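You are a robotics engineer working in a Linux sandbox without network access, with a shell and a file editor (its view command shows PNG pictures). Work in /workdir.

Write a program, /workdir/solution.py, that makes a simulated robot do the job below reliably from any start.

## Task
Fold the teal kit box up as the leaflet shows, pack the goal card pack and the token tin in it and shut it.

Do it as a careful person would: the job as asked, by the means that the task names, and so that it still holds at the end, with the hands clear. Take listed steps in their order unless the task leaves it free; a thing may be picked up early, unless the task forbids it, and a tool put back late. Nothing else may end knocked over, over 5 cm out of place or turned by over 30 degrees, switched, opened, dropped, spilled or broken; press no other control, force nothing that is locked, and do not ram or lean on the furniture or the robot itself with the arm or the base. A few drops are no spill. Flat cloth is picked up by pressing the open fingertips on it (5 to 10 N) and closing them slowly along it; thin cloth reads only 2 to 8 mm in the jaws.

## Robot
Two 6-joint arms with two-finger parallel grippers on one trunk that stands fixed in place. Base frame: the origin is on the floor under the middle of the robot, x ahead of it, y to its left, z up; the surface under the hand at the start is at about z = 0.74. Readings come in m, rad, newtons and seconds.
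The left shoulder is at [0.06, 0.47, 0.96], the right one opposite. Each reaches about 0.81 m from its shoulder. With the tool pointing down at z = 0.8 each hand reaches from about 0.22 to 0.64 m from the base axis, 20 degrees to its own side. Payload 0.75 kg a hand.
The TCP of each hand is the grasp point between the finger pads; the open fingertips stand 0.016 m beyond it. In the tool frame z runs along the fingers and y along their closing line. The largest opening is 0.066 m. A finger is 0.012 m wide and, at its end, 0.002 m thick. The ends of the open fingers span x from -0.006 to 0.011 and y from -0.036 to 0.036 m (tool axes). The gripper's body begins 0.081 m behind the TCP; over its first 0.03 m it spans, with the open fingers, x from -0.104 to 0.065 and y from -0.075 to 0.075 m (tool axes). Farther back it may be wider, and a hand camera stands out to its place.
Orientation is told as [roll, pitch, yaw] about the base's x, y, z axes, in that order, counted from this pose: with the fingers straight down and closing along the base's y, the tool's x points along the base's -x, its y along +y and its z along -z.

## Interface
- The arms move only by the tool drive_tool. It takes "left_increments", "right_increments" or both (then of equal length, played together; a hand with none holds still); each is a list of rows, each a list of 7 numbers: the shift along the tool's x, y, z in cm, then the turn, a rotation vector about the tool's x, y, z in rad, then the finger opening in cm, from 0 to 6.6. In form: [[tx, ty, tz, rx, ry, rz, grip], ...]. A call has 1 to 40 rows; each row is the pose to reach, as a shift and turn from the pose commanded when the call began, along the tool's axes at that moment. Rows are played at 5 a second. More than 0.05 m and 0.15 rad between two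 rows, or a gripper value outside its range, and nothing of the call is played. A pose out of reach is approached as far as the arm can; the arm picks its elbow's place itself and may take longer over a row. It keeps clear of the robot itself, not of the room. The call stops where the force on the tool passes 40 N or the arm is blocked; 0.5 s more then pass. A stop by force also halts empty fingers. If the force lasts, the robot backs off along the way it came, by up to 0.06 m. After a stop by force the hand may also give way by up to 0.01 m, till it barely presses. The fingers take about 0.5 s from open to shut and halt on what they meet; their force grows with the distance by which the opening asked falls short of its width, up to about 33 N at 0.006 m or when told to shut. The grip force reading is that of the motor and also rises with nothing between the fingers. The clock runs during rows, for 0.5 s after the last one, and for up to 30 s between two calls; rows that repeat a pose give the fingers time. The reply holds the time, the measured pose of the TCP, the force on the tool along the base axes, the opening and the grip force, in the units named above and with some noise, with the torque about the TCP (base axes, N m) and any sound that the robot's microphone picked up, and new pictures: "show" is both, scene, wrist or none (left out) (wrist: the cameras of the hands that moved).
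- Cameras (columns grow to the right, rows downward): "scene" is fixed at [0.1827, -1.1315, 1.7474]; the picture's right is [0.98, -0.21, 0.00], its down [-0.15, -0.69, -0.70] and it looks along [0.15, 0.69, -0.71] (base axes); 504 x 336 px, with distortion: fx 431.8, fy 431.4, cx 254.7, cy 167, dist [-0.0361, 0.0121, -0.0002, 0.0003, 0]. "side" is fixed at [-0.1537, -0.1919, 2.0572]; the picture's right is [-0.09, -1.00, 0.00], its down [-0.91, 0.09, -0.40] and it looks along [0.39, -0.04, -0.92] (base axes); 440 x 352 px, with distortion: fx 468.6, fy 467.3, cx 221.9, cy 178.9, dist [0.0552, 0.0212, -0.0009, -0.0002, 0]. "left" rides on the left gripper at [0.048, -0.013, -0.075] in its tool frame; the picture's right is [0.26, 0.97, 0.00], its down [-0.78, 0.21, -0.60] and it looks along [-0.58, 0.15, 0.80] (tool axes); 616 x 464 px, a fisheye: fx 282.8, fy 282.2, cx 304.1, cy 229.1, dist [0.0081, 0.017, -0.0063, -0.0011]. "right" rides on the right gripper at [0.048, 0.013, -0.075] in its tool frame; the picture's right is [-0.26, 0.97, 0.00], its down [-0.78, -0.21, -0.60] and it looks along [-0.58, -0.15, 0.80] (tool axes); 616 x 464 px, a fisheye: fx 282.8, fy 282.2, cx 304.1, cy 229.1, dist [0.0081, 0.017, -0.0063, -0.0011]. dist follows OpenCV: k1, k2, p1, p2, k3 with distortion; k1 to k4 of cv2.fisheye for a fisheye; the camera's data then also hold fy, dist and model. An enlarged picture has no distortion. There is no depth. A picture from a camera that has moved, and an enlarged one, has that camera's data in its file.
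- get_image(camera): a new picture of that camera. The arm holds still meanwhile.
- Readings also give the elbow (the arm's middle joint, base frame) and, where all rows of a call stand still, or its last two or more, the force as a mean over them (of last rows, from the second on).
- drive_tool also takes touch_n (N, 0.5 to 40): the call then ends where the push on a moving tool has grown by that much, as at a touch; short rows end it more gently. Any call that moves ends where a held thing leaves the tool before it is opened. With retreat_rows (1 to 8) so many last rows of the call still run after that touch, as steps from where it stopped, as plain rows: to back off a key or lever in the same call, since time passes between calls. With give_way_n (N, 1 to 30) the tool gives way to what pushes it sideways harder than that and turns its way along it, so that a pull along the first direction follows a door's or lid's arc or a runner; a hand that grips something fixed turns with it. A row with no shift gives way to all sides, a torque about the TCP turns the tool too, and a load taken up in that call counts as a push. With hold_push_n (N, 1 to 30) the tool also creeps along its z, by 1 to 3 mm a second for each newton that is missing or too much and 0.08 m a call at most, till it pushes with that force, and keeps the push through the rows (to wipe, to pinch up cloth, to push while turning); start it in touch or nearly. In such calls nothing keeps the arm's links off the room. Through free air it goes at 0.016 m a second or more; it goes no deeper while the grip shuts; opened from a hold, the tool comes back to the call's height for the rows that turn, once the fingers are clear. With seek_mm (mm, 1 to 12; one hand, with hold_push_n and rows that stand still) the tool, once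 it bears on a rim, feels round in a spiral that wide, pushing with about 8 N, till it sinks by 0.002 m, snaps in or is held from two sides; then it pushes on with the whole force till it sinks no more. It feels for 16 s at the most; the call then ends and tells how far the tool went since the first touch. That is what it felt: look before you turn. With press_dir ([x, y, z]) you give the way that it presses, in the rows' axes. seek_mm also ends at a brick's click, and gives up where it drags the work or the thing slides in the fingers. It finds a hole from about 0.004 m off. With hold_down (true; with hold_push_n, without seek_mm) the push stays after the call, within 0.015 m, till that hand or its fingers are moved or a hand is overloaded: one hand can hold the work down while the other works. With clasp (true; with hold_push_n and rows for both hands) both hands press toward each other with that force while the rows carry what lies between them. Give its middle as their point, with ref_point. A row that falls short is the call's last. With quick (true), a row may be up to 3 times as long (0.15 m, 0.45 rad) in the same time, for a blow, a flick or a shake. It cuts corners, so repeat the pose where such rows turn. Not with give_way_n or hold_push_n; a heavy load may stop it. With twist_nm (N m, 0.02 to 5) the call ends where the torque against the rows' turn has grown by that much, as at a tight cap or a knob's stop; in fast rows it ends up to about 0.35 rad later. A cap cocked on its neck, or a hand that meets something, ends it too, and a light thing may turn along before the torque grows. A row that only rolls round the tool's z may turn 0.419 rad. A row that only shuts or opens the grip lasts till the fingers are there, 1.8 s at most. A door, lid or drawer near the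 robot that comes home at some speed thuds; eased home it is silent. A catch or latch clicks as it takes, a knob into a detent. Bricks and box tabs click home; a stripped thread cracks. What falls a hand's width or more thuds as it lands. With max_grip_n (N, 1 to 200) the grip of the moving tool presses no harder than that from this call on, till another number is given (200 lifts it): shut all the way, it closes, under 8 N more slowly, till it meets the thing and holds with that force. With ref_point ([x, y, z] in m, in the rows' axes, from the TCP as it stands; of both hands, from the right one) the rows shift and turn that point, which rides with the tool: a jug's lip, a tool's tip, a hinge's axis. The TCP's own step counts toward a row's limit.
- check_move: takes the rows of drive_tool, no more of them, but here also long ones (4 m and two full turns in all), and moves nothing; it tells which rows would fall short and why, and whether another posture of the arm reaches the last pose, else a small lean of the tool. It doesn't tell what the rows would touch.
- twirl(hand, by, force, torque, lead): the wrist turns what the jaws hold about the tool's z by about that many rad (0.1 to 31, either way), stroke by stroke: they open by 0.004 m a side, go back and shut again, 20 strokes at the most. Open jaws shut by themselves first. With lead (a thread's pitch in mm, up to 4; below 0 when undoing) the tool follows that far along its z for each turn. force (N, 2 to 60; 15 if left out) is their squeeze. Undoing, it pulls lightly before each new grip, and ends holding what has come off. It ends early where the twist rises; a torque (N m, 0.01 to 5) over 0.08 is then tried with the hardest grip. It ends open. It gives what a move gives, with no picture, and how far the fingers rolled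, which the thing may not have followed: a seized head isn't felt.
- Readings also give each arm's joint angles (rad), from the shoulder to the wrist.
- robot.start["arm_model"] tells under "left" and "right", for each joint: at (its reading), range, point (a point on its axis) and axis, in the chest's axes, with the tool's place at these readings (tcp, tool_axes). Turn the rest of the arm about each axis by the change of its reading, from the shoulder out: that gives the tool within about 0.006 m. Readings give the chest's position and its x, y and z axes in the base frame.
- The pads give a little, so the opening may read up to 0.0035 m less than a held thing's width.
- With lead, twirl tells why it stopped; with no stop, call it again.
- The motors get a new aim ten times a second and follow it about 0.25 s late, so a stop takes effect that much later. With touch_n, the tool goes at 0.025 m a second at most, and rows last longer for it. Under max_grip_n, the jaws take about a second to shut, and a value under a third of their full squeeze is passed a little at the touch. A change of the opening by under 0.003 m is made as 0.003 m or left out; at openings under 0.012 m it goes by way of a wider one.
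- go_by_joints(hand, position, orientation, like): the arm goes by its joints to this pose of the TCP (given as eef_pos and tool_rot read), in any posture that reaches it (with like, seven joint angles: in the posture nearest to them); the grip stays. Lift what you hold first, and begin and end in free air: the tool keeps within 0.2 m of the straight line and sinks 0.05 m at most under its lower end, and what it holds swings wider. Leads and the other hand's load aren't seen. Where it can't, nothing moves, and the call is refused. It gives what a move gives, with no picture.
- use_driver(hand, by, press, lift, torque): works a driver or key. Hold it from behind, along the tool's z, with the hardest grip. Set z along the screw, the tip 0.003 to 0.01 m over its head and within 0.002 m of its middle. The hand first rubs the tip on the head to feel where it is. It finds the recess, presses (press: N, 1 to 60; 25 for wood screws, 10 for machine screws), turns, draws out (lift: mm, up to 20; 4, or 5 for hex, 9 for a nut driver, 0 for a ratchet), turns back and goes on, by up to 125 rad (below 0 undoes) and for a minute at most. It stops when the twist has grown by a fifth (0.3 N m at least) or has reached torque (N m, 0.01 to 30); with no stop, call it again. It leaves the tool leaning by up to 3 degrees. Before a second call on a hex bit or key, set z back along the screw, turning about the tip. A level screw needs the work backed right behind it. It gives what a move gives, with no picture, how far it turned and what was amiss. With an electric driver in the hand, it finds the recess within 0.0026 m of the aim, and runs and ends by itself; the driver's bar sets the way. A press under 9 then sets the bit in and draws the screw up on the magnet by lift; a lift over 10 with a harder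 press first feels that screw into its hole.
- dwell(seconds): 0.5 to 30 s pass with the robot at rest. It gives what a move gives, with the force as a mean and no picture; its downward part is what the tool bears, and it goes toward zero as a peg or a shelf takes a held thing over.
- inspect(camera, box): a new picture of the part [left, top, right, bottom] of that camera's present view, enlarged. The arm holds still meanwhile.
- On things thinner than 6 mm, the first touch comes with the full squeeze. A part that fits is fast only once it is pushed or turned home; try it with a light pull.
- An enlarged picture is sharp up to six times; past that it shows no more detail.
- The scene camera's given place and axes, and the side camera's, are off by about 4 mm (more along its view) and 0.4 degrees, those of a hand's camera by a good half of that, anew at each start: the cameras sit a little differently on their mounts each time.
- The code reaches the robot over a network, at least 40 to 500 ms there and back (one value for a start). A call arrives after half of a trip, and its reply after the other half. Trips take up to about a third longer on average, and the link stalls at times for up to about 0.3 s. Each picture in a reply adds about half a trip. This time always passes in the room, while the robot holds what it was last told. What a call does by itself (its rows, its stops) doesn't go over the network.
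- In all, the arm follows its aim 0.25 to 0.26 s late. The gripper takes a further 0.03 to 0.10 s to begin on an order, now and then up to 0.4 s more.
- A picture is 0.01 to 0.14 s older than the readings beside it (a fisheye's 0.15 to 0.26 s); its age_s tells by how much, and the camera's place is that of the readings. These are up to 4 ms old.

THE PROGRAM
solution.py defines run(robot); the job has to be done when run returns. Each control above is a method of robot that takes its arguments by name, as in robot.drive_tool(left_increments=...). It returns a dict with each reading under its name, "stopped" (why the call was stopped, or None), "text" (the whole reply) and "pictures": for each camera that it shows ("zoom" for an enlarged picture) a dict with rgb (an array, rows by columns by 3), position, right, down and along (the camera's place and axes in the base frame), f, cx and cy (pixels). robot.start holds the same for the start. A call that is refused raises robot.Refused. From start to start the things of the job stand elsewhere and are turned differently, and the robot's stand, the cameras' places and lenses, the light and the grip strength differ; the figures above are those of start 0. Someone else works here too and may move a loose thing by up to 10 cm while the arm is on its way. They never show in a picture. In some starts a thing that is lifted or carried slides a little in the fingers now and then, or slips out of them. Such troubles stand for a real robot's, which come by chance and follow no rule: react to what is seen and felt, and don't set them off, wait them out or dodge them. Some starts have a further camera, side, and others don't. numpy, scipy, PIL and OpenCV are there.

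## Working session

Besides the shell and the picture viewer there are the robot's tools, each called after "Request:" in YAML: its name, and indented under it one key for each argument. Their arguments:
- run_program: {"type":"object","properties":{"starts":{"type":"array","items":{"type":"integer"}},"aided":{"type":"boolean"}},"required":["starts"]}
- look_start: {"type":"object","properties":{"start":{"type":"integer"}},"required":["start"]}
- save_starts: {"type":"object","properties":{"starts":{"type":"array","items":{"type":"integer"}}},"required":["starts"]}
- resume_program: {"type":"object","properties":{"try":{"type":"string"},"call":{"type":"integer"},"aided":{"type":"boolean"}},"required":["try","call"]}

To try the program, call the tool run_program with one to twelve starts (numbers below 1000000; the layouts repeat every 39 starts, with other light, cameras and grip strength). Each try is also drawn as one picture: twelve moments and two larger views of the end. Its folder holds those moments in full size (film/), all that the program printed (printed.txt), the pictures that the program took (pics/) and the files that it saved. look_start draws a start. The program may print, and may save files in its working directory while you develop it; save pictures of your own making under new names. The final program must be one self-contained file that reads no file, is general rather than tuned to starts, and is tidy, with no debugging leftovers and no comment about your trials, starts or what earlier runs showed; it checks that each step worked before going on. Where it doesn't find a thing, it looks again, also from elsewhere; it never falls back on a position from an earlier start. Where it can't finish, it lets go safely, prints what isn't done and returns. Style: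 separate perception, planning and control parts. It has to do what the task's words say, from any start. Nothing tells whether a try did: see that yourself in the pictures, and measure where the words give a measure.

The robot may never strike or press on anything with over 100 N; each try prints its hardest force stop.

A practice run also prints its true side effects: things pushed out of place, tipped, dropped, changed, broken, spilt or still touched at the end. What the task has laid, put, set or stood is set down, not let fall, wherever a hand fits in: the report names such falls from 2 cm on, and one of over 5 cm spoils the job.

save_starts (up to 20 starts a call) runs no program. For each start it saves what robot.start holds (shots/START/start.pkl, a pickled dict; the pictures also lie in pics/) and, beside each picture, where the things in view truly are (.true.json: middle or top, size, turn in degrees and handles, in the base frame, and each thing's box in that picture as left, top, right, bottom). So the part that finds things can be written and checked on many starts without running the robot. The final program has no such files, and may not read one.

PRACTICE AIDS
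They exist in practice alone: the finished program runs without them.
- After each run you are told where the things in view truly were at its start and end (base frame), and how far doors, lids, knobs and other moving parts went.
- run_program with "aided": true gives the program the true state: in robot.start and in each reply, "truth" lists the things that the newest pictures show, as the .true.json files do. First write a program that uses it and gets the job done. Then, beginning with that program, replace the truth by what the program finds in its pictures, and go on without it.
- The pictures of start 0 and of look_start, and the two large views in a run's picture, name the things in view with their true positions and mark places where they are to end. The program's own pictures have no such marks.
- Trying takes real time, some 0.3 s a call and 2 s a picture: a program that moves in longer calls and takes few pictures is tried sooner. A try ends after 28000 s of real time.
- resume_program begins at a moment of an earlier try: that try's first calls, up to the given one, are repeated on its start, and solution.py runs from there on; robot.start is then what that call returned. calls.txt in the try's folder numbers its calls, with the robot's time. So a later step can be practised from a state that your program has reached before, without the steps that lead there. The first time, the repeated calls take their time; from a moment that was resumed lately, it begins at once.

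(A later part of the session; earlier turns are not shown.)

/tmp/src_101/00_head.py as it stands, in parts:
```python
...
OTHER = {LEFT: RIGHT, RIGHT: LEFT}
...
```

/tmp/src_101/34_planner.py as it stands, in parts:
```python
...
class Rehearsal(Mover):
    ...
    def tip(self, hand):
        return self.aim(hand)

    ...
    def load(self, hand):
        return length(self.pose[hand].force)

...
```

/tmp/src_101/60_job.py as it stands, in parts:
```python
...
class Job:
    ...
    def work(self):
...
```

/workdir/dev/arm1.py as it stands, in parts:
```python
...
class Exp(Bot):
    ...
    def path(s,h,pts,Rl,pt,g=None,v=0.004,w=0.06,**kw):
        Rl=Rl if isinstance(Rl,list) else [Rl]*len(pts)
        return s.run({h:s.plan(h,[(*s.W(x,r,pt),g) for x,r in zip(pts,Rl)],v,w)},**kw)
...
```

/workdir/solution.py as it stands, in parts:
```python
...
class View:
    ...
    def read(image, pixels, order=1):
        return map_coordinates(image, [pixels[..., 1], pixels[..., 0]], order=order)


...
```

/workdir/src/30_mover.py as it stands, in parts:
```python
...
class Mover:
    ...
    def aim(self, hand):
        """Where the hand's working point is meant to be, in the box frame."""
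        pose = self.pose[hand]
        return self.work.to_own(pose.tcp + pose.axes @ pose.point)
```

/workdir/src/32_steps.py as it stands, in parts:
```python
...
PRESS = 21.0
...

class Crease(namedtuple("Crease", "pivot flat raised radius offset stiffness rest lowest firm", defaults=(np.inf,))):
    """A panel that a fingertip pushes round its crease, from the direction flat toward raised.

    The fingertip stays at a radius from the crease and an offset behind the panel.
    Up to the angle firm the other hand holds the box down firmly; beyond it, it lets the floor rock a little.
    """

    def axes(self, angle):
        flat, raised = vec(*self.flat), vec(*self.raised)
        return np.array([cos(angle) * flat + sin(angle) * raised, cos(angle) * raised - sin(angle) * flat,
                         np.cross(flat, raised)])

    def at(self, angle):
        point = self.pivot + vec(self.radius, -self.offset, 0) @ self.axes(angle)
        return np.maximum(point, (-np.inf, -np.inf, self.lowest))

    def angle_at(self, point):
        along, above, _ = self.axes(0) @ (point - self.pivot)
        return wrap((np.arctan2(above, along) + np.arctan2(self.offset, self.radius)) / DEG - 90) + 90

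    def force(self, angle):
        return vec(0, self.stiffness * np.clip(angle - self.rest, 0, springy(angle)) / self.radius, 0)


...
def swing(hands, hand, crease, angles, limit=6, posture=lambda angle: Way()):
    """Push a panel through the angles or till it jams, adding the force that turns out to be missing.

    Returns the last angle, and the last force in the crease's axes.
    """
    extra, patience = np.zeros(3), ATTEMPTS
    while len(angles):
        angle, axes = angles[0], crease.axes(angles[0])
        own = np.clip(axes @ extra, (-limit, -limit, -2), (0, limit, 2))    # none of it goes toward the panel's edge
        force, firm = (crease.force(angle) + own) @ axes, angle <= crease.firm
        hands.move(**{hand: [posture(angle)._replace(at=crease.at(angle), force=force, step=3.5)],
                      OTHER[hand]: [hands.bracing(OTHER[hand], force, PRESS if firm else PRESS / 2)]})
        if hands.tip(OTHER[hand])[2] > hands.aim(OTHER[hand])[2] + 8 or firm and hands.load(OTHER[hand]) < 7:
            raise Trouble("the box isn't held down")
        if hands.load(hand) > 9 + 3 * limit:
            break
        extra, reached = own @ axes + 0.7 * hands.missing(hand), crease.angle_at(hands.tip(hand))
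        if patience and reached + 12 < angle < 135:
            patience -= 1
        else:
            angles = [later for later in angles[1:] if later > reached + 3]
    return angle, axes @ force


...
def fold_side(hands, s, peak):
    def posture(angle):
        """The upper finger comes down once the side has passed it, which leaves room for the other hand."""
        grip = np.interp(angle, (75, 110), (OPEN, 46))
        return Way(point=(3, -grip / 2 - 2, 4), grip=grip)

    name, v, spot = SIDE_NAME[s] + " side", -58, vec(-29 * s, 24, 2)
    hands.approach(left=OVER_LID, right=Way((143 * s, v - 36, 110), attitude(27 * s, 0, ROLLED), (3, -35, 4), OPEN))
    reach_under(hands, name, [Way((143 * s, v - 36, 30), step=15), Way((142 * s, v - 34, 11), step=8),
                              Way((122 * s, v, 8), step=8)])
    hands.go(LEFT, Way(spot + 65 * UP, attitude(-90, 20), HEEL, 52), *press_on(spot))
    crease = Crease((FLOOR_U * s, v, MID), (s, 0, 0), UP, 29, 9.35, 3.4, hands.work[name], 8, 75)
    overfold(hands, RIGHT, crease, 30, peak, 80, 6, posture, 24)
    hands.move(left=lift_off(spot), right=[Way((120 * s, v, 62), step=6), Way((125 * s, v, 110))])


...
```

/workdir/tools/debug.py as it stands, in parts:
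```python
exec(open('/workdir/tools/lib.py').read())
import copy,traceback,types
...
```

```bash
cd /workdir && python3 - <<'E'
import sys; sys.path.insert(0,'/workdir/tools'); from sub import sub
sub('src/32_steps.py','''rest lowest firm", defaults=(np.inf,))):''','''rest lowest eased", defaults=(PRESS,))):''')
sub('src/32_steps.py','''    Up to the angle firm the other hand holds the box down firmly; beyond it, it lets the floor rock a little.
''','''    Once the panel is steep, the hand that holds the box down may ease off, which lets the floor rock a little.
''')
sub('src/32_steps.py','''        force, firm = (crease.force(angle) + own) @ axes, angle <= crease.firm
''','''        force, weight = (crease.force(angle) + own) @ axes, PRESS if angle < 75 else crease.eased
''')
sub('src/32_steps.py','''force, PRESS if firm else PRESS / 2)]})
        if hands.tip(OTHER[hand])[2] > hands.aim(OTHER[hand])[2] + 8 or firm and hands.load(OTHER[hand]) < 7:''','''force, weight)]})
        if hands.tip(OTHER[hand])[2] > hands.aim(OTHER[hand])[2] + 8 or hands.load(OTHER[hand]) < weight / 3:''')
sub('src/32_steps.py','''3.4, hands.work[name], 8, 75)''','''3.4, hands.work[name], 8, 11 if s > 0 else 19)''')
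E
python3 tools/build.py; cat src/34_planner.py
```

```text
lines 2443 unused []
long []
twice []
# ======================================================================================
# Planning: where on the table each step can be done
# ======================================================================================

PLACES = np.array(list(product(np.arange(250, 461, 14), np.arange(-200, 181, 14), np.arange(-42, 43, 6))), float)
YAWS = 12
SPOTS = np.array(list(product(np.arange(260, 641, 20), np.arange(-440, 321, 20), np.arange(YAWS) * 360 / YAWS)))
ENOUGH, HOPELESS = 4.0, -12.0     # room to spare
BATCH = 500                       # places that are weighed at once
BERTHS = {PACK.name: 27.0, TIN.name: -38.0}
LEAD = vec(5, 5, 0.8)             # mm by which a command leads the hand for each newton that it exerts


class Rehearsal(Mover):
    """Records the poses of a step without a robot."""

    def __init__(self, work):
        super().__init__()
        self.work, self.poses = work, {hand: [] for hand in HANDS}

    def play(self, paths, **_):
        for hand, path in paths.items():
            self.poses[hand] += path
            self.pose[hand] = path[-1]

    def approach(self, **ways):
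        self.play({hand: [self.goal(self.pose[hand], way)] for hand, way in ways.items()})

    def tip(self, hand):
        return self.aim(hand)

    def width(self, hand):
        return self.pose[hand].grip

    def load(self, hand):
        return length(self.pose[hand].force)

    def missing(self, _):
        return np.zeros(3)


def thinned(rows, cell):
    """The indices of one row for each occupied cell."""
    return np.unique(np.round(rows / cell), axis=0, return_index=True)[1]


def batches(rows):
    return [rows[first:first + BATCH] for first in range(0, len(rows), BATCH)]


def hand_points(pose):
    ribs = [np.linspace(finger[:4], finger[4:], 5).reshape(-1, 3) for finger in fingers(pose.grip)]
    bar = np.linspace(GRIPPER_BODY[0:8:2], GRIPPER_BODY[1:8:2], 5).reshape(-1, 3)
    return np.vstack([*ribs, bar, GRIPPER_BODY[8:]]) @ pose.axes.T + pose.tcp


def reach_margin(hand, tcp, axes):
    """How far poses are from the arm's limits, at 3 mm for a degree."""
    joints = inverse(hand, tcp, axes) / DEG
    low, high = vec(-170, -100, 22, -168, 13, -168), vec(170, 67, 160, 168, 122, 168)
    return 3 * np.minimum(joints - low, high - joints).min(-1)


def carried(points, places):
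    """Points that ride with the work, for each of its places (x, y, yaw)."""
    moved = points @ about(2, -places[:, 2]) + np.c_[places[:, :2], np.zeros(len(places))][:, None]
    return moved.astype(np.float32)


class Walls:
    """The box as an obstacle: its panels from some height up, and the space under them."""

    def __init__(self, box, lowest=8):
        points = np.vstack([box.points(), box.outline()])
        points = points[points[:, 2] > TABLE + lowest]
        points = np.vstack([points - depth * UP for depth in range(0, 170, 8)])
        self.tree = cKDTree(points[points[:, 2] > TABLE])

    def distance(self, points):
        return np.minimum(self.tree.query(points, distance_upper_bound=50)[0], 50)


class Demand:
    """What moves ask of the work's place: reach for the arms, free room, and table under some of its points."""

    def __init__(self, step, work, supports=((0, 0),), solid=True):
        rehearsal = Rehearsal(work.moved((0, 0, 0)))
        step(rehearsal)
        self.poses, cloud, commanded = {}, [rehearsal.work.outline()] if solid else [], []
        for hand, poses in rehearsal.poses.items():
            if poses:
                tcp, axes = np.array([pose.tcp for pose in poses]), np.array([pose.axes for pose in poses])
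                keep = thinned(np.c_[tcp, 200 * axes[..., 2], 100 * axes[..., 0]], 30)
                self.poses[hand] = tcp[keep], axes[keep]
                cloud += [hand_points(pose) for pose in poses]
                commanded += [hand_points(pose) + LEAD * pose.force for pose in poses]
        cell = 16 if solid else 1
        self.cloud, commanded = (points[thinned(points, cell)] for points in map(np.vstack, (cloud, commanded)))
        self.commanded = commanded[commanded[:, 2] < TABLE + 130]
        self.low = self.cloud[self.cloud[:, 2] < TABLE + 45]
        if solid:
            low = np.vstack([rehearsal.work.footprint(), self.low])
            self.low = low[thinned(low, 16)]
        self.supports = np.array([(*point, TABLE) for point in supports], float)

    @classmethod
    def of_hold(cls, hold, work, force=FREE):
        def step(hands):
            hands.approach(**{hold.hand: hover(hold)})
            hands.approach(**{hold.hand: hold.way._replace(force=force)})
        return cls(step, work, solid=False)

    def margins(self, places, room, obstacles=()):
        """The least room to spare at each place."""
        if len(places) > BATCH:
            return np.concatenate([self.margins(part, room, obstacles) for part in batches(places)])
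        turns = about(2, places[:, 2])[:, None]
        margins = np.min([reach_margin(hand, carried(tcp, places), turns @ axes).min(1)
                          for hand, (tcp, axes) in self.poses.items()], 0)
        margins = np.minimum(margins, room.support(carried(self.supports, places)).min(1))
        for clearance, points in ((body_clearance, self.commanded), (room.clearance, self.cloud)):
            good = margins > HOPELESS
            margins[good] = np.minimum(margins[good], clearance(carried(points, places[good])).min(1))
        return self.among(margins, places, obstacles)

    def among(self, margins, places, obstacles):
        """The margins that are left when obstacles stand about."""
        if len(places) > BATCH:
            return np.concatenate([self.among(*parts, obstacles) for parts in zip(batches(margins), batches(places))])
        margins = margins.copy()
        for obstacle in obstacles:
            good = margins > HOPELESS
            points, weight = (self.cloud, 3) if isinstance(obstacle, Walls) else (self.low, 1)
            gaps = obstacle.distance(carried(points, places[good])).min(1)
            margins[good] = np.minimum(margins[good], weight * (gaps - 6))
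        return margins


def alike(thing, place):
    """All places at which the thing lies just the same."""
    return np.array([place + (0, 0, turn) for turn in range(0, 360, 30 if thing.round else 180)])


def toward(first, last):
    """The last place, with its yaw counted the short way from the first."""
    return vec(*last[:2], first[2] + wrap(last[2] - first[2]))


def risk(margin):
    """What little room to spare takes off a plan's score."""
    return 2 * np.maximum(6 - margin, 0)


class Shift(namedtuple("Shift", "score thing hold place base")):
    """A planned shift: the thing (turned as the hold needs it), and the place and height where it ends."""

    def matters(self):
        change = self.place - self.thing.place
        return length(change[:2]) > 15 or (abs(change[2]) > 15 and not self.thing.round)


class Planner:
    """Chooses places for the box, and ways to get it and the other things where they are needed."""

    def __init__(self, room):
        self.room, self.demands, self.maps, self.failures = room, {}, {}, Counter()
        box = Box()
        for stage in STAGES:
            self.demands[stage.name] = Demand(stage.act, box, stage.supports)
            self.maps[stage.name] = self.demands[stage.name].margins(PLACES, room)
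            box = stage.expected(box)

    def learn(self, holds, before, after, place, ran):
        """Note holds that have failed to get something near to its place, so that others are tried."""
        if not ran or length(after.place[:2] - place[:2]) > max(20, length(before.place[:2] - place[:2]) / 2):
            self.failures.update(hold.kind(before) for hold in holds)

    def distrust(self, hold, work):
        return 9 * self.failures[hold.kind(work)]

    def margins(self, stage, things):
        return self.demands[stage.name].among(self.maps[stage.name], PLACES, things)

    def margin(self, stage, place, things):
        return self.demands[stage.name].margins(place[None], self.room, things)[0]

    def suits(self, stage, place, things):
        """Whether the box can stay where it is."""
        margin = self.margin(stage, place, things)
        return margin >= min(ENOUGH, self.margins(stage, things).max() - 8) and margin > HOPELESS

    def station(self, stages, box, things):
        """A place that suits the first stage and as many as possible of those after it, with a free way to it."""
        score = self.margins(stages[0], things)
        wanted = min(14, score.max() - 3)
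        for stage in stages[1:]:
            both = np.minimum(score, self.margins(stage, things))
            if both.max() < wanted:
                break
            score = both
        score = np.minimum(score, 26) - 0.02 * length(PLACES[:, :2] - box.place[:2]) - 0.08 * np.abs(PLACES[:, 2])
        outline = box.moved((0, 0, 0)).outline()[::3]
        outline = np.vstack([outline, outline * (1, 1, 0) + TABLE * UP])

        def way_there(i):
            swept = carried(outline, between_places(box.place, PLACES[i], 20)[1:])
            return min(self.room.clearance(swept).min(), *[thing.distance(swept).min() - 6 for thing in things], 0)

        place = PLACES[max(np.argsort(-score)[:80], key=lambda i: score[i] + way_there(i))]
        around = place + np.array(list(product((0, -4, 4, -8, 8), (0, -4, 4, -8, 8), (0, -3, 3))))
        return around[np.minimum(self.demands[stages[0].name].margins(around, self.room, things), 10).argmax()]

    def in_the_way(self, stages, box, things):
        """The thing that lies on the box or leaves too little room for one of the stages, if any."""
        for thing in things:
            if thing.distance(box.footprint()).min() < -8:
                return thing
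        for stage in stages:
            free = self.maps[stage.name].max()
            if things and self.margins(stage, things).max() < min(free - 6, 3):
                return min(things, key=lambda thing: self.margins(stage, [thing]).max())
        return None

    def box_move(self, options, box, place, things):
        """The best of some sets of holds for sliding the box to a place, and how far they should take it."""
        holds = {id(hold): hold for holds in options for hold in holds}
        walls = Walls(box.moved((0, 0, 0)), 52 if options[0][0].grips else 8)

        def margin(hold, end):
            demand = Demand.of_hold(hold, box, dragging(box, hold, end))
            gap = walls.distance(demand.cloud).min()
            from_walls = 2 * (gap - 12) if hold.grips else 5 * (gap - 2)
            least = demand.margins(between_places(box.place, end, 30), self.room, things).min()
            return min(least, from_walls, 15) - 0.05 * tilt(hold) - self.distrust(hold, box)

        moves = []
        for end, detour in ((place, 0), (box.place + 0.55 * (place - box.place), 12)):
            margins = {key: margin(hold, end) for key, hold in holds.items()}
            for option in options:
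                scores = [margins[id(hold)] for hold in option]
                moves.append((0.8 * min(scores) + 0.2 * max(scores) - detour, option, end))
            if max(move[0] for move in moves) > -8:
                break
        return max(moves, key=lambda move: move[0])[1:]

    def parking(self, stages, box, thing):
        """For each spot, how well a thing there keeps out of the way of the stages."""
        clouds = [box.footprint()]
        for i, stage in enumerate(stages):
            if not self.suits(stage, box.place, []):
                box = box.moved(self.station(stages[i:], box, []))
            clouds.append(carried(self.demands[stage.name].low, box.place[None])[0])
        tree = cKDTree(np.vstack(clouds)[:, :2])
        rims = carried(thing.rim(count=12), SPOTS)[..., :2]
        return np.minimum(tree.query(rims)[0].min(1), tree.query(SPOTS[:, :2])[0] - min(thing.half)) / 2 - 4

    def shift(self, thing, values, box, others):
        """The best way to get a thing to a spot, given the value of each spot."""
        obstacles = [Walls(box), *others]
        flat = thing.moved((0, 0, 0), 0)
        values = np.minimum(np.minimum(values, 14), self.lying(flat, SPOTS, box, others))
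        spots, values = SPOTS[values > 2 * HOPELESS], values[values > 2 * HOPELESS]
        options = []
        for hold in grips_on(thing) + holds_on_top(thing) * int(thing.base == 0):
            demand, starts = Demand.of_hold(hold, thing), alike(thing, thing.place)
            at_starts = demand.margins(starts, self.room, obstacles)
            if at_starts.max() > HOPELESS:
                at_spots = demand.margins(spots, self.room, obstacles)
                cost = 0.04 * tilt(hold) + 6 * (not hold.grips) + 0.5 * length(hold.way.at[:2]) \
                    + self.distrust(hold, thing)
                for start, at_start in zip(starts, at_starts):
                    turns = np.abs(wrap(spots[:, 2] - start[2]))
                    gains = values - 0.012 * length(spots[:, :2] - start[:2]) - 0.03 * turns - cost \
                        - 99 * (turns > (130 if hold.grips else 65))
                    scores = gains - risk(np.minimum(at_spots, at_start))
                    options += [(scores[i], gains[i], hold, demand, start, toward(start, spots[i]))
                                for i in np.argsort(-scores)[:8] if min(at_spots[i], at_start) > HOPELESS]
        best = None
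        for score, gain, hold, demand, start, place in sorted(options, key=lambda option: -option[0])[:400]:
            if best and best.score >= score:
                break
            margin = self.on_the_way(thing.moved(start), hold, demand, place, box, others)
            score = min(score, gain - risk(margin))
            if margin > HOPELESS and (not best or score > best.score):
                best = Shift(score, thing.moved(start), hold, place, 0.0)
        return best

    def on_the_way(self, thing, hold, demand, place, box, others):
        """The least room that a thing and the hand have to spare while it is shifted."""
        flat = thing.moved((0, 0, 0), 0)
        if hold.grips:
            path, obstacles = self.route(thing.place, place, box, others)[::2, :3], [Walls(box, 50)]
            room = self.room.clearance(carried(flat.outline(), path)).min(1)
        else:
            path, obstacles = between_places(thing.place, place, 25), [Walls(box), *others]
            room = self.lying(flat, path, box, others)
        return min(demand.margins(path, self.room, obstacles).min(), 3 * (room.min() - min(room[0], 0)) + 10)

    def lying(self, thing, places, box, others):
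        """The room that a thing would have round it on the table."""
        rims = carried(thing.moved((0, 0, 0)).outline()[48::3], places)
        return np.min([self.room.clearance(rims), self.room.support(rims) - 10,
                       *[obstacle.distance(rims) - 14 for obstacle in (Walls(box, 0), *others)]], 0).min(1)

    @staticmethod
    def berth(thing, box, others):
        """A thing's place in the box, which is its usual one unless something lies there, and the gap round it."""
        reach, usual = vec(69, 52) - thing.half, vec(BERTHS[thing.name], 0)
        spots = np.array([usual, *product(*(np.linspace(-r, r, 15) for r in reach))])
        places = np.c_[box.to_base(np.c_[spots, np.zeros(len(spots))])[:, :2], np.full(len(spots), box.place[2])]
        rims = carried(thing.moved((0, 0, 0), 0).outline(), places)
        gaps = np.min([np.full(len(spots), 8.0), *[other.distance(rims).min(1) for other in others]], 0)
        best = (gaps - 0.02 * length(spots - usual)).argmax()
        return places[best], gaps[best]

    def packings(self, thing, target, box, others):
        """Holds that can set a thing down at its target in the box: margin, hold and place."""
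        obstacles, inside = [Walls(box), *others], thing.moved(target, CARD)
        places = alike(thing, target)
        for hold, inside_hold in zip(grips_on(thing), grips_on(inside)):
            demand = Demand.of_hold(inside_hold, inside)
            margins = demand.margins(places, self.room, obstacles)
            yield from ((margin, hold, place) for margin, place in zip(margins, places) if margin > -6)

    def packing(self, thing, target, box, others):
        """The best way to pack a thing from where it lies."""
        best, starts = None, alike(thing, thing.place)
        for margin, hold, place in self.packings(thing, target, box, others):
            demand = Demand.of_hold(hold, thing)
            for start, at_start in zip(starts, demand.margins(starts, self.room, [Walls(box), *others])):
                end = toward(start, place)
                cost = 0.02 * abs(end[2] - start[2]) + 0.04 * tilt(hold) + self.distrust(hold, thing)
                score = min(margin + 6, at_start, 20) - cost
                if score > (best.score if best else HOPELESS):
                    score = min(score, self.on_the_way(thing.moved(start), hold, demand, end, box, others))
                if score > (best.score if best else HOPELESS):
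                    best = Shift(score, thing.moved(start), hold, end, CARD)
        return best

    def parkings(self, thing, values, box, others):
        """Holds that can set a thing down at spots of good value: margin, hold and place, the best for each yaw."""
        values = np.minimum(values, self.lying(thing, SPOTS, box, others))
        for hold in grips_on(thing):
            margins = np.minimum(values, Demand.of_hold(hold, thing).margins(SPOTS, self.room, [Walls(box), *others]))
            best = YAWS * margins.reshape(-1, YAWS).argmax(0) + np.arange(YAWS)
            yield from ((margins[i] - 6, hold, SPOTS[i]) for i in best if margins[i] > 0)

    def by_stages(self, direct, thing, goals, box, others):
        """A direct shift if it is good, or else one to a spot from where one of the goals is easy to reach."""
        if direct and direct.score >= 0:
            return direct
        values, flat, at_spots = np.full(len(SPOTS), -99.0), thing.moved((0, 0, 0), 0), {}
        for margin, hold, place in list(goals):
            if id(hold) not in at_spots:
                at_spots[id(hold)] = Demand.of_hold(hold, flat).margins(SPOTS, self.room, [Walls(box), *others])
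            turns = np.abs(wrap(SPOTS[:, 2] - place[2]))
            values = np.maximum(values, np.minimum(at_spots[id(hold)] - 8, margin + 6) - 99 * (turns > 95))
        rolls = range(0, YAWS, 1 if thing.round else YAWS // 2)
        values = np.max([np.roll(values.reshape(-1, YAWS), k, 1) for k in rolls], 0).ravel()
        first = self.shift(thing, values, box, others)
        better = first and first.matters() and (not direct or direct.base or first.score > direct.score)
        return first if better else direct

    def toward_parking(self, thing, stages, box, others):
        """The next shift that gets a thing out of the way of the stages."""
        values = self.parking(stages, box, thing)
        goals = self.parkings(thing.moved((0, 0, 0), 0), values, box, others)
        return self.by_stages(self.shift(thing, values, box, others), thing, goals, box, others)

    def toward_berth(self, thing, box, others):
        """The next shift that gets a thing into the box, or that moves what lies in its way there."""
        target, gap = self.berth(thing, box, others)
        if gap < 3:
            thing, others = others[0], [thing]
            target, _ = self.berth(thing, box, [])
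        goals = self.packings(thing.moved((0, 0, 0), 0), target, box, others)
        return self.by_stages(self.packing(thing, target, box, others), thing, goals, box, others)

    def route(self, start, end, box, others):
        """Rows of (x, y, yaw, height) that keep a carried thing low, and clear of the leaflet, the lid and all else."""
        corners, yaw = [start, end], (start[2] + end[2]) / 2
        bend = vec(self.room.leaflet_foot - 95, self.room.leaflet_edge + 90, yaw)
        u, v, _ = box.to_own((*start[:2], TABLE))
        if min(start[1], end[1]) < bend[1] - 60 and max(start[0], end[0]) > bend[0] + 30:
            corners.insert(1, bend)
        elif v > 30 and u > FLOOR_U and length(end[:2] - box.place[:2]) < FLOOR_U:
            corners[1:1] = [vec(*box.to_base((PASSING, at, 0))[:2], start[2]) for at in (max(v - 30, 20), 20)]
        places = np.vstack([between_places(a, b, 14) for a, b in zip(corners, corners[1:])])
        points = np.vstack([box.points(), box.outline(), *[other.outline() for other in others]])
        points = points[points[:, 2] < TABLE + 50]
        near = length(places[:, None, :2] - points[:, :2]) < 78
        return np.c_[places, 11 + np.where(near, points[:, 2] - TABLE, 0).max(1)]


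def tilt(hold):
    return np.arccos(-hold.way.axes[2, 2]) / DEG
```

```bash
cd /workdir && rm -rf /tmp/src_103 && cp -r src /tmp/src_103 && cp solution.py /tmp/solution_103.py && grep -c "open(" solution.py; python3 -c "import ast;ast.parse(open('solution.py').read())"
```

```text
0
```

Request:
run_program:
  starts: [20,21,22,23,24,25,26,27,28,29]
  aided: false

```text
start 20: the program ran to its end; ended at 1048 s after 383 calls; force stops 0; side effects: none; picture: runs/103_start20/film.png
truly, at the start (base frame, m): teal kit box middle [0.351, -0.057, 0.741], turned 34.0 degrees; goal card pack middle [0.583, -0.044, 0.749], turned 55.0 degrees; teal kit box inside top [0.35, -0.056, 0.743], turned 34.0 degrees; token tin middle [0.557, 0.088, 0.749], turned 79.0 degrees; teal kit box left side middle [0.263, -0.116, 0.741], turned to 0.0 degrees (shut 90.0, open 0.0); teal kit box front wall middle [0.402, -0.135, 0.741], turned to -0.0 degrees (shut 90.0, open 0.0); teal kit box left front ear middle [0.316, -0.195, 0.741], turned to -0.0 degrees (shut 90.0, open 0.0); teal kit box wall top middle [0.416, -0.156, 0.741], turned to -0.0 degrees (shut 90.0, open 0.0); teal kit box inner wall middle [0.43, -0.176, 0.741], turned to 0.0 degrees (shut 90.0, open 0.0); teal kit box left back ear middle [0.211, -0.039, 0.741], turned to 0.0 degrees (shut 90.0, open 0.0); teal kit box back wall middle [0.299, 0.02, 0.741], turned to -0.0 degrees (shut 90.0, open 0.0); teal kit box right side middle [0.438, 0.001, 0.741], turned to 0.0 degrees (shut 90.0, open 0.0); teal kit box right front ear middle [0.491, -0.078, 0.741], turned to -0.0 degrees (shut 90.0, open 0.0); teal kit box right lid wing middle [0.328, 0.149, 0.741], turned to 0.0 degrees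 (shut 90.0, open 0.0); teal kit box right back ear middle [0.387, 0.078, 0.741], turned to 0.0 degrees (shut 90.0, open 0.0); teal kit box lid middle [0.25, 0.093, 0.741], turned to -0.0 degrees (shut 90.0, open 0.0)
truly, at the end (base frame, m): teal kit box middle [0.342, -0.017, 0.741], turned 0.0 degrees; goal card pack middle [0.367, -0.016, 0.752], turned 1.0 degrees; teal kit box inside top [0.342, -0.015, 0.743], turned 0.0 degrees; token tin middle [0.304, -0.018, 0.752], turned -41.0 degrees; teal kit box wall top middle [0.342, -0.085, 0.785], turned to 84.6 degrees (shut 90.0, open 0.0); teal kit box right front ear middle [0.399, -0.085, 0.763], turned to 89.5 degrees (shut 90.0, open 0.0); teal kit box front wall middle [0.342, -0.089, 0.763], turned to 89.3 degrees (shut 90.0, open 0.0); teal kit box inner wall middle [0.342, -0.082, 0.764], turned to 94.4 degrees (shut 90.0, open 0.0); teal kit box lid flap middle [0.342, -0.077, 0.761], turned to 84.4 degrees (shut 90.0, open 0.0); teal kit box back wall middle [0.342, 0.056, 0.763], turned to 87.6 degrees (shut 90.0, open 0.0); teal kit box right back ear middle [0.402, 0.052, 0.763], turned to 89.4 degrees (shut 90.0, open 0.0); teal kit box lid middle [0.342, -0.01, 0.781], turned to 95.2 degrees (shut 90.0, open 0.0); teal kit box left front ear middle [0.285, -0.085, 0.763], turned to 89.5 degrees (shut 90.0, open 0.0); teal kit box right side middle [0.426, -0.017, 0.763], turned to 89.6 degrees (shut 90.0, open 0.0); teal kit box right lid wing middle [0.422, -0.012, 0.765], turned to 88.1 degrees (shut 90.0, open 0.0); teal kit box left back ear middle [0.282, 0.052, 0.763], turned to 89.4 degrees (shut 90.0, open 0.0)
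truly, parts that move: teal kit box left side turns from 90 (shut) to 0 (open) degrees: 0 at the start, 0 to 144.5 on the way, 89.7 at the end; teal kit box front wall turns from 90 (shut) to 0 (open) degrees: -0 at the start, -2.2 to 94.3 on the way, 89.3 at the end; teal kit box left front ear turns from 90 (shut) to 0 (open) degrees: -0 at the start, -16.4 to 146.8 on the way, 89.5 at the end; teal kit box wall top turns from 90 (shut) to 0 (open) degrees: -0 at the start, -0.1 to 85.4 on the way, 84.6 at the end; teal kit box inner wall turns from 90 (shut) to 0 (open) degrees: 0 at the start, 0 to 124.8 on the way, 94.4 at the end; teal kit box left back ear turns from 90 (shut) to 0 (open) degrees: 0 at the start, -22.7 to 159.5 on the way, 89.4 at the end; teal kit box back wall turns from 90 (shut) to 0 (open) degrees: -0 at the start, -1.6 to 90.6 on the way, 87.6 at the end; teal kit box right side turns from 90 (shut) to 0 (open) degrees: 0 at the start, 0 to 142 on the way, 89.6 at the end
The box is folded, packed and shut.

start 21: the program ran to its end; ended at 1131 s after 393 calls; force stops 0; side effects: none; picture: runs/103_start21/film.png
truly, at the start (base frame, m): teal kit box middle [0.335, -0.01, 0.741], turned 18.0 degrees; goal card pack middle [0.549, -0.056, 0.749], turned 107.0 degrees; teal kit box inside top [0.335, -0.008, 0.743], turned 18.0 degrees; token tin middle [0.537, 0.104, 0.749], turned 133.0 degrees; teal kit box right lid wing middle [0.37, 0.195, 0.741], turned to 0.0 degrees (shut 90.0, open 0.0); teal kit box right back ear middle [0.407, 0.111, 0.741], turned to 0.0 degrees (shut 90.0, open 0.0); teal kit box lid middle [0.279, 0.163, 0.741], turned to 0.0 degrees (shut 90.0, open 0.0); teal kit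 box lid flap middle [0.254, 0.242, 0.741], turned to 0.0 degrees (shut 90.0, open 0.0); teal kit box back wall middle [0.307, 0.079, 0.741], turned to -0.0 degrees (shut 90.0, open 0.0); teal kit box left front ear middle [0.264, -0.133, 0.741], turned to -0.0 degrees (shut 90.0, open 0.0); teal kit box right side middle [0.436, 0.023, 0.741], turned to 0.0 degrees (shut 90.0, open 0.0); teal kit box left side middle [0.235, -0.042, 0.741], turned to 0.0 degrees (shut 90.0, open 0.0); teal kit box left lid wing middle [0.188, 0.136, 0.741], turned to 0.0 degrees (shut 90.0, open 0.0); teal kit box front wall middle [0.364, -0.099, 0.741], turned to -0.0 degrees (shut 90.0, open 0.0); teal kit box wall top middle [0.372, -0.122, 0.741], turned to -0.0 degrees (shut 90.0, open 0.0); teal kit box inner wall middle [0.379, -0.146, 0.741], turned to 0.0 degrees (shut 90.0, open 0.0)
truly, at the end (base frame, m): teal kit box middle [0.301, 0.04, 0.741], turned -1.0 degrees; goal card pack middle [0.33, 0.037, 0.752], turned -179.0 degrees; teal kit box inside top [0.301, 0.042, 0.743], turned -1.0 degrees; token tin middle [0.265, 0.038, 0.752], turned -48.0 degrees; teal kit box wall top middle [0.3, -0.028, 0.785], turned to 81.0 degrees (shut 90.0, open 0.0); teal kit box right front ear middle [0.357, -0.029, 0.763], turned to 89.5 degrees (shut 90.0, open 0.0); teal kit box front wall middle [0.3, -0.032, 0.763], turned to 89.4 degrees (shut 90.0, open 0.0); teal kit box inner wall middle [0.3, -0.025, 0.764], turned to 97.9 degrees (shut 90.0, open 0.0); teal kit box lid flap middle [0.3, -0.02, 0.762], turned to 84.5 degrees (shut 90.0, open 0.0); teal kit box right back ear middle [0.362, 0.108, 0.763], turned to 89.3 degrees (shut 90.0, open 0.0); teal kit box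 back wall middle [0.302, 0.113, 0.763], turned to 87.2 degrees (shut 90.0, open 0.0); teal kit box lid middle [0.301, 0.047, 0.782], turned to 95.1 degrees (shut 90.0, open 0.0); teal kit box left front ear middle [0.243, -0.028, 0.763], turned to 89.5 degrees (shut 90.0, open 0.0); teal kit box right lid wing middle [0.381, 0.044, 0.765], turned to 90.4 degrees (shut 90.0, open 0.0); teal kit box right side middle [0.385, 0.039, 0.763], turned to 89.7 degrees (shut 90.0, open 0.0); teal kit box left back ear middle [0.242, 0.109, 0.763], turned to 89.3 degrees (shut 90.0, open 0.0)
truly, parts that move: teal kit box right lid wing turns from 90 (shut) to 0 (open) degrees: 0 at the start, 0 to 172 on the way, 90.4 at the end; teal kit box right back ear turns from 90 (shut) to 0 (open) degrees: 0 at the start, -25.5 to 160.6 on the way, 89.3 at the end; teal kit box lid turns from 90 (shut) to 0 (open) degrees: 0 at the start, 0 to 95.2 on the way, 95.1 at the end; teal kit box lid flap turns from 90 (shut) to 0 (open) degrees: 0 at the start, 0 to 128.1 on the way, 84.5 at the end; teal kit box back wall turns from 90 (shut) to 0 (open) degrees: -0 at the start, -2.4 to 90.6 on the way, 87.2 at the end; teal kit box left front ear turns from 90 (shut) to 0 (open) degrees: -0 at the start, -14.7 to 145.8 on the way, 89.5 at the end; teal kit box right side turns from 90 (shut) to 0 (open) degrees: 0 at the start, 0 to 145.3 on the way, 89.7 at the end; teal kit box left side turns from 90 (shut) to 0 (open) degrees: 0 at the start, 0 to 143.8 on the way, 89.7 at the end
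The box is folded, packed and shut.

start 22: the program ran to its end; ended at 1117 s after 403 calls; force stops 0; side effects: none; picture: runs/103_start22/film.png
truly, at the start (base frame, m): teal kit box middle [0.281, 0.051, 0.741], turned -5.0 degrees; goal card pack middle [0.557, -0.066, 0.749], turned -87.0 degrees; teal kit box inside top [0.281, 0.053, 0.743], turned -5.0 degrees; token tin middle [0.479, 0.214, 0.749], turned 91.0 degrees; teal kit box right lid wing middle [0.393, 0.226, 0.741], turned to 0.0 degrees (shut 90.0, open 0.0); hub disc middle [0.35, -0.85, 0.745], turned -90.0 degrees; teal kit box lid flap middle [0.305, 0.315, 0.741], turned to -0.0 degrees (shut 90.0, open 0.0); wheel leaflet middle [0.529, -0.865, 0.873], turned -90.0 degrees; teal kit box right back ear middle [0.394, 0.134, 0.741], turned to 0.0 degrees (shut 90.0, open 0.0); teal kit box lid middle [0.297, 0.231, 0.741], turned to -0.0 degrees (shut 90.0, open 0.0); red wedge middle [0.235, -0.879, 0.757], turned 90.0 degrees; box leaflet middle [0.502, -0.42, 0.873], turned -96.0 degrees; teal kit box back wall middle [0.289, 0.144, 0.741], turned to -0.0 degrees (shut 90.0, open 0.0); teal kit box right side middle [0.386, 0.041, 0.741], turned to 0.0 degrees (shut 90.0, open 0.0); teal kit box left lid wing middle [0.202, 0.243, 0.741], turned to 0.0 degrees (shut 90.0, open 0.0); teal kit box left back ear middle [0.184, 0.153, 0.741], turned to 0.0 degrees (shut 90.0, open 0.0)
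truly, at the end (base frame, m): teal kit box middle [0.3, 0.041, 0.741], turned -1.0 degrees; goal card pack middle [0.325, 0.04, 0.752], turned -1.0 degrees; teal kit box inside top [0.3, 0.043, 0.743], turned -1.0 degrees; token tin middle [0.262, 0.043, 0.752], turned -1.0 degrees; teal kit box wall top middle [0.299, -0.027, 0.785], turned to 85.0 degrees (shut 90.0, open 0.0); teal kit box right front ear middle [0.356, -0.028, 0.763], turned to 89.5 degrees (shut 90.0, open 0.0); teal kit box front wall middle [0.299, -0.031, 0.763], turned to 89.3 degrees (shut 90.0, open 0.0); teal kit box inner wall middle [0.299, -0.024, 0.764], turned to 94.0 degrees (shut 90.0, open 0.0); teal kit box lid flap middle [0.299, -0.019, 0.761], turned to 84.8 degrees (shut 90.0, open 0.0); teal kit box right back ear middle [0.361, 0.109, 0.763], turned to 89.4 degrees (shut 90.0, open 0.0); teal kit box back wall middle [0.302, 0.114, 0.763], turned to 87.7 degrees (shut 90.0, open 0.0); teal kit box lid middle [0.3, 0.048, 0.781], turned to 94.9 degrees (shut 90.0, open 0.0); teal kit box left front ear middle [0.242, -0.026, 0.763], turned to 89.5 degrees (shut 90.0, open 0.0); teal kit box right lid wing middle [0.38, 0.045, 0.765], turned to 90.9 degrees (shut 90.0, open 0.0); teal kit box right side middle [0.384, 0.04, 0.763], turned to 89.6 degrees (shut 90.0, open 0.0); teal kit box left back ear middle [0.242, 0.11, 0.763], turned to 90.1 degrees (shut 90.0, open 0.0)
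truly, parts that move: teal kit box right lid wing turns from 90 (shut) to 0 (open) degrees: 0 at the start, 0 to 172 on the way, 90.9 at the end; teal kit box lid flap turns from 90 (shut) to 0 (open) degrees: -0 at the start, -0 to 128.1 on the way, 84.8 at the end; teal kit box right back ear turns from 90 (shut) to 0 (open) degrees: 0 at the start, -17.3 to 161 on the way, 89.4 at the end; teal kit box lid turns from 90 (shut) to 0 (open) degrees: -0 at the start, -0 to 94.9 on the way, 94.9 at the end; teal kit box back wall turns from 90 (shut) to 0 (open) degrees: -0 at the start, -2.4 to 90.6 on the way, 87.7 at the end; teal kit box right side turns from 90 (shut) to 0 (open) degrees: 0 at the start, 0 to 142.4 on the way, 89.6 at the end; teal kit box left lid wing turns from 90 (shut) to 0 (open) degrees: 0 at the start, 0 to 172 on the way, 92.6 at the end; teal kit box left back ear turns from 90 (shut) to 0 (open) degrees: 0 at the start, -22 to 159.6 on the way, 90.1 at the end
Trying again: the fingers haven't got the goal card pack alone
The box is folded, packed and shut.

start 23: the program ran to its end; ended at 1237 s after 398 calls; force stops 0; side effects: none; picture: runs/103_start23/film.png
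truly, at the start (base frame, m): teal kit box middle [0.325, -0.151, 0.741], turned -14.0 degrees; goal card pack middle [0.546, -0.052, 0.749], turned 63.0 degrees; teal kit box inside top [0.325, -0.149, 0.743], turned -14.0 degrees; token tin middle [0.555, 0.136, 0.749], turned 4.0 degrees; teal kit box lid flap middle [0.39, 0.106, 0.741], turned to 0.0 degrees (shut 90.0, open 0.0); teal kit box front wall middle [0.302, -0.242, 0.741], turned to -0.0 degrees (shut 90.0, open 0.0); teal kit box wall top middle [0.296, -0.266, 0.741], turned to -0.0 degrees (shut 90.0, open 0.0); teal kit box left lid wing middle [0.277, 0.051, 0.741], turned to 0.0 degrees (shut 90.0, open 0.0); teal kit box inner wall middle [0.29, -0.289, 0.741], turned to 0.0 degrees (shut 90.0, open 0.0); teal kit box lid middle [0.369, 0.025, 0.741], turned to 0.0 degrees (shut 90.0, open 0.0); teal kit box right front ear middle [0.404, -0.269, 0.741], turned to -0.0 degrees (shut 90.0, open 0.0); teal kit box right side middle [0.427, -0.177, 0.741], turned to 0.0 degrees (shut 90.0, open 0.0); teal kit box left front ear middle [0.199, -0.218, 0.741], turned to -0.0 degrees (shut 90.0, open 0.0); teal kit box right lid wing middle [0.463, 0.004, 0.741], turned to 0.0 degrees (shut 90.0, open 0.0); teal kit box left side middle [0.222, -0.125, 0.741], turned to 0.0 degrees (shut 90.0, open 0.0); teal kit box left back ear middle [0.245, -0.036, 0.741], turned to 0.0 degrees (shut 90.0, open 0.0)
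truly, at the end (base frame, m): teal kit box middle [0.303, 0.031, 0.741], turned 0.0 degrees; goal card pack middle [0.329, 0.025, 0.752], turned 0.0 degrees; teal kit box inside top [0.303, 0.032, 0.743], turned 0.0 degrees; token tin middle [0.265, 0.031, 0.752], turned 154.0 degrees; teal kit box wall top middle [0.303, -0.038, 0.785], turned to 88.0 degrees (shut 90.0, open 0.0); teal kit box right front ear middle [0.36, -0.038, 0.763], turned to 89.5 degrees (shut 90.0, open 0.0); teal kit box front wall middle [0.303, -0.041, 0.763], turned to 89.3 degrees (shut 90.0, open 0.0); teal kit box inner wall middle [0.303, -0.034, 0.764], turned to 91.1 degrees (shut 90.0, open 0.0); teal kit box lid flap middle [0.303, -0.03, 0.762], turned to 84.4 degrees (shut 90.0, open 0.0); teal kit box right back ear middle [0.363, 0.099, 0.763], turned to 89.3 degrees (shut 90.0, open 0.0); teal kit box back wall middle [0.303, 0.103, 0.763], turned to 87.2 degrees (shut 90.0, open 0.0); teal kit box lid middle [0.303, 0.038, 0.782], turned to 95.1 degrees (shut 90.0, open 0.0); teal kit box left front ear middle [0.246, -0.038, 0.763], turned to 89.5 degrees (shut 90.0, open 0.0); teal kit box right lid wing middle [0.383, 0.035, 0.765], turned to 89.7 degrees (shut 90.0, open 0.0); teal kit box right side middle [0.387, 0.03, 0.763], turned to 89.8 degrees (shut 90.0, open 0.0); teal kit box left back ear middle [0.244, 0.099, 0.763], turned to 89.3 degrees (shut 90.0, open 0.0)
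truly, parts that move: teal kit box lid flap turns from 90 (shut) to 0 (open) degrees: 0 at the start, 0 to 128.6 on the way, 84.4 at the end; teal kit box front wall turns from 90 (shut) to 0 (open) degrees: -0 at the start, -1.7 to 92.8 on the way, 89.3 at the end; teal kit box wall top turns from 90 (shut) to 0 (open) degrees: -0 at the start, -0 to 89.4 on the way, 88 at the end; teal kit box left lid wing turns from 90 (shut) to 0 (open) degrees: 0 at the start, 0 to 172 on the way, 91.5 at the end; teal kit box inner wall turns from 90 (shut) to 0 (open) degrees: 0 at the start, 0 to 124.9 on the way, 91.1 at the end; teal kit box lid turns from 90 (shut) to 0 (open) degrees: 0 at the start, 0 to 95.3 on the way, 95.1 at the end; teal kit box right front ear turns from 90 (shut) to 0 (open) degrees: -0 at the start, -21.3 to 148.1 on the way, 89.5 at the end; teal kit box right side turns from 90 (shut) to 0 (open) degrees: 0 at the start, 0 to 144.5 on the way, 89.8 at the end
The box is folded, packed and shut.

start 24: the program ran to its end; ended at 1289 s after 454 calls; force stops 1, the hardest at 40 N; side effects: none; picture: runs/103_start24/film.png
truly, at the start (base frame, m): teal kit box middle [0.297, 0.042, 0.741], turned -14.0 degrees; goal card pack middle [0.492, -0.001, 0.749], turned 173.0 degrees; teal kit box inside top [0.297, 0.044, 0.743], turned -14.0 degrees; token tin middle [0.509, 0.104, 0.749], turned -162.0 degrees; teal kit box lid middle [0.34, 0.218, 0.741], turned to -0.0 degrees (shut 90.0, open 0.0); teal kit box right lid wing middle [0.434, 0.198, 0.741], turned to 0.0 degrees (shut 90.0, open 0.0); teal kit box back wall middle [0.319, 0.133, 0.741], turned to -0.0 degrees (shut 90.0, open 0.0); teal kit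 box right front ear middle [0.376, -0.076, 0.741], turned to -0.0 degrees (shut 90.0, open 0.0); teal kit box lid flap middle [0.361, 0.299, 0.741], turned to 0.0 degrees (shut 90.0, open 0.0); teal kit box wall top middle [0.269, -0.073, 0.741], turned to -0.0 degrees (shut 90.0, open 0.0); teal kit box front wall middle [0.275, -0.048, 0.741], turned to -0.0 degrees (shut 90.0, open 0.0); teal kit box inner wall middle [0.263, -0.096, 0.741], turned to 0.0 degrees (shut 90.0, open 0.0); teal kit box left lid wing middle [0.248, 0.244, 0.741], turned to 0.0 degrees (shut 90.0, open 0.0); teal kit box right back ear middle [0.421, 0.107, 0.741], turned to 0.0 degrees (shut 90.0, open 0.0); teal kit box right side middle [0.4, 0.017, 0.741], turned to 0.0 degrees (shut 90.0, open 0.0); teal kit box left back ear middle [0.217, 0.157, 0.741], turned to 0.0 degrees (shut 90.0, open 0.0)
truly, at the end (base frame, m): teal kit box middle [0.303, 0.022, 0.741], turned 4.0 degrees; goal card pack middle [0.33, 0.022, 0.752], turned 6.0 degrees; teal kit box inside top [0.303, 0.024, 0.743], turned 4.0 degrees; token tin middle [0.269, 0.017, 0.752], turned 48.0 degrees; teal kit box wall top middle [0.308, -0.046, 0.785], turned to 83.9 degrees (shut 90.0, open 0.0); teal kit box front wall middle [0.308, -0.049, 0.763], turned to 89.3 degrees (shut 90.0, open 0.0); teal kit box inner wall middle [0.308, -0.042, 0.764], turned to 95.1 degrees (shut 90.0, open 0.0); teal kit box lid flap middle [0.307, -0.038, 0.761], turned to 84.1 degrees (shut 90.0, open 0.0); teal kit box back wall middle [0.297, 0.095, 0.763], turned to 87.3 degrees (shut 90.0, open 0.0); teal kit box lid middle [0.302, 0.029, 0.781], turned to 95.5 degrees (shut 90.0, open 0.0); teal kit box right lid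 wing middle [0.38, 0.033, 0.765], turned to 94.8 degrees (shut 90.0, open 0.0); teal kit box right side middle [0.387, 0.029, 0.763], turned to 89.7 degrees (shut 90.0, open 0.0); teal kit box left back ear middle [0.238, 0.086, 0.763], turned to 89.5 degrees (shut 90.0, open 0.0); teal kit box left lid wing middle [0.223, 0.021, 0.765], turned to 90.2 degrees (shut 90.0, open 0.0); teal kit box left side middle [0.219, 0.016, 0.763], turned to 89.7 degrees (shut 90.0, open 0.0); box leaflet middle [0.469, -0.42, 0.873], turned -90.0 degrees
truly, parts that move: teal kit box lid turns from 90 (shut) to 0 (open) degrees: -0 at the start, -0 to 95.5 on the way, 95.5 at the end; teal kit box right lid wing turns from 90 (shut) to 0 (open) degrees: 0 at the start, 0 to 172 on the way, 94.8 at the end; teal kit box back wall turns from 90 (shut) to 0 (open) degrees: -0 at the start, -2.8 to 90.6 on the way, 87.3 at the end; teal kit box right front ear turns from 90 (shut) to 0 (open) degrees: -0 at the start, -20.1 to 148.8 on the way, 89.5 at the end; teal kit box lid flap turns from 90 (shut) to 0 (open) degrees: 0 at the start, 0 to 127 on the way, 84.1 at the end; teal kit box wall top turns from 90 (shut) to 0 (open) degrees: -0 at the start, -0.1 to 84.5 on the way, 83.9 at the end; teal kit box front wall turns from 90 (shut) to 0 (open) degrees: -0 at the start, -1.9 to 90.7 on the way, 89.3 at the end; teal kit box inner wall turns from 90 (shut) to 0 (open) degrees: 0 at the start, 0 to 125.3 on the way, 95.1 at the end
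Trying again: stopped in row 8 (left hand): the force on the tool passed its limit at 40 N (the readings are from after the stop); the commanded pose is now the measured one
The box is folded, packed and shut.

start 25: the program ran to its end; ended at 1119 s after 422 calls; force stops 0; side effects: none; picture: runs/103_start25/film.png
truly, at the start (base frame, m): teal kit box middle [0.309, -0.04, 0.741], turned -21.0 degrees; goal card pack middle [0.52, -0.074, 0.749], turned 39.0 degrees; teal kit box inside top [0.31, -0.039, 0.743], turned -21.0 degrees; token tin middle [0.549, 0.031, 0.749], turned 47.0 degrees; teal kit box right front ear middle [0.375, -0.167, 0.741], turned to -0.0 degrees (shut 90.0, open 0.0); teal kit box inner wall middle [0.259, -0.174, 0.741], turned to 0.0 degrees (shut 90.0, open 0.0); teal kit box wall top middle [0.268, -0.151, 0.741], turned to -0.0 degrees (shut 90.0, open 0.0); teal kit box front wall middle [0.276, -0.128, 0.741], turned to -0.0 degrees (shut 90.0, open 0.0); teal kit box right side middle [0.408, -0.077, 0.741], turned to 0.0 degrees (shut 90.0, open 0.0); teal kit box back wall middle [0.342, 0.047, 0.741], turned to -0.0 degrees (shut 90.0, open 0.0); teal kit box lid middle [0.373, 0.13, 0.741], turned to -0.0 degrees (shut 90.0, open 0.0); teal kit box left lid wing middle [0.284, 0.166, 0.741], turned to 0.0 degrees (shut 90.0, open 0.0); teal kit box left back ear middle [0.243, 0.083, 0.741], turned to 0.0 degrees (shut 90.0, open 0.0); teal kit box right lid wing middle [0.463, 0.099, 0.741], turned to 0.0 degrees (shut 90.0, open 0.0); teal kit box right back ear middle [0.44, 0.01, 0.741], turned to 0.0 degrees (shut 90.0, open 0.0); teal kit box lid flap middle [0.402, 0.208, 0.741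], turned to 0.0 degrees (shut 90.0, open 0.0)
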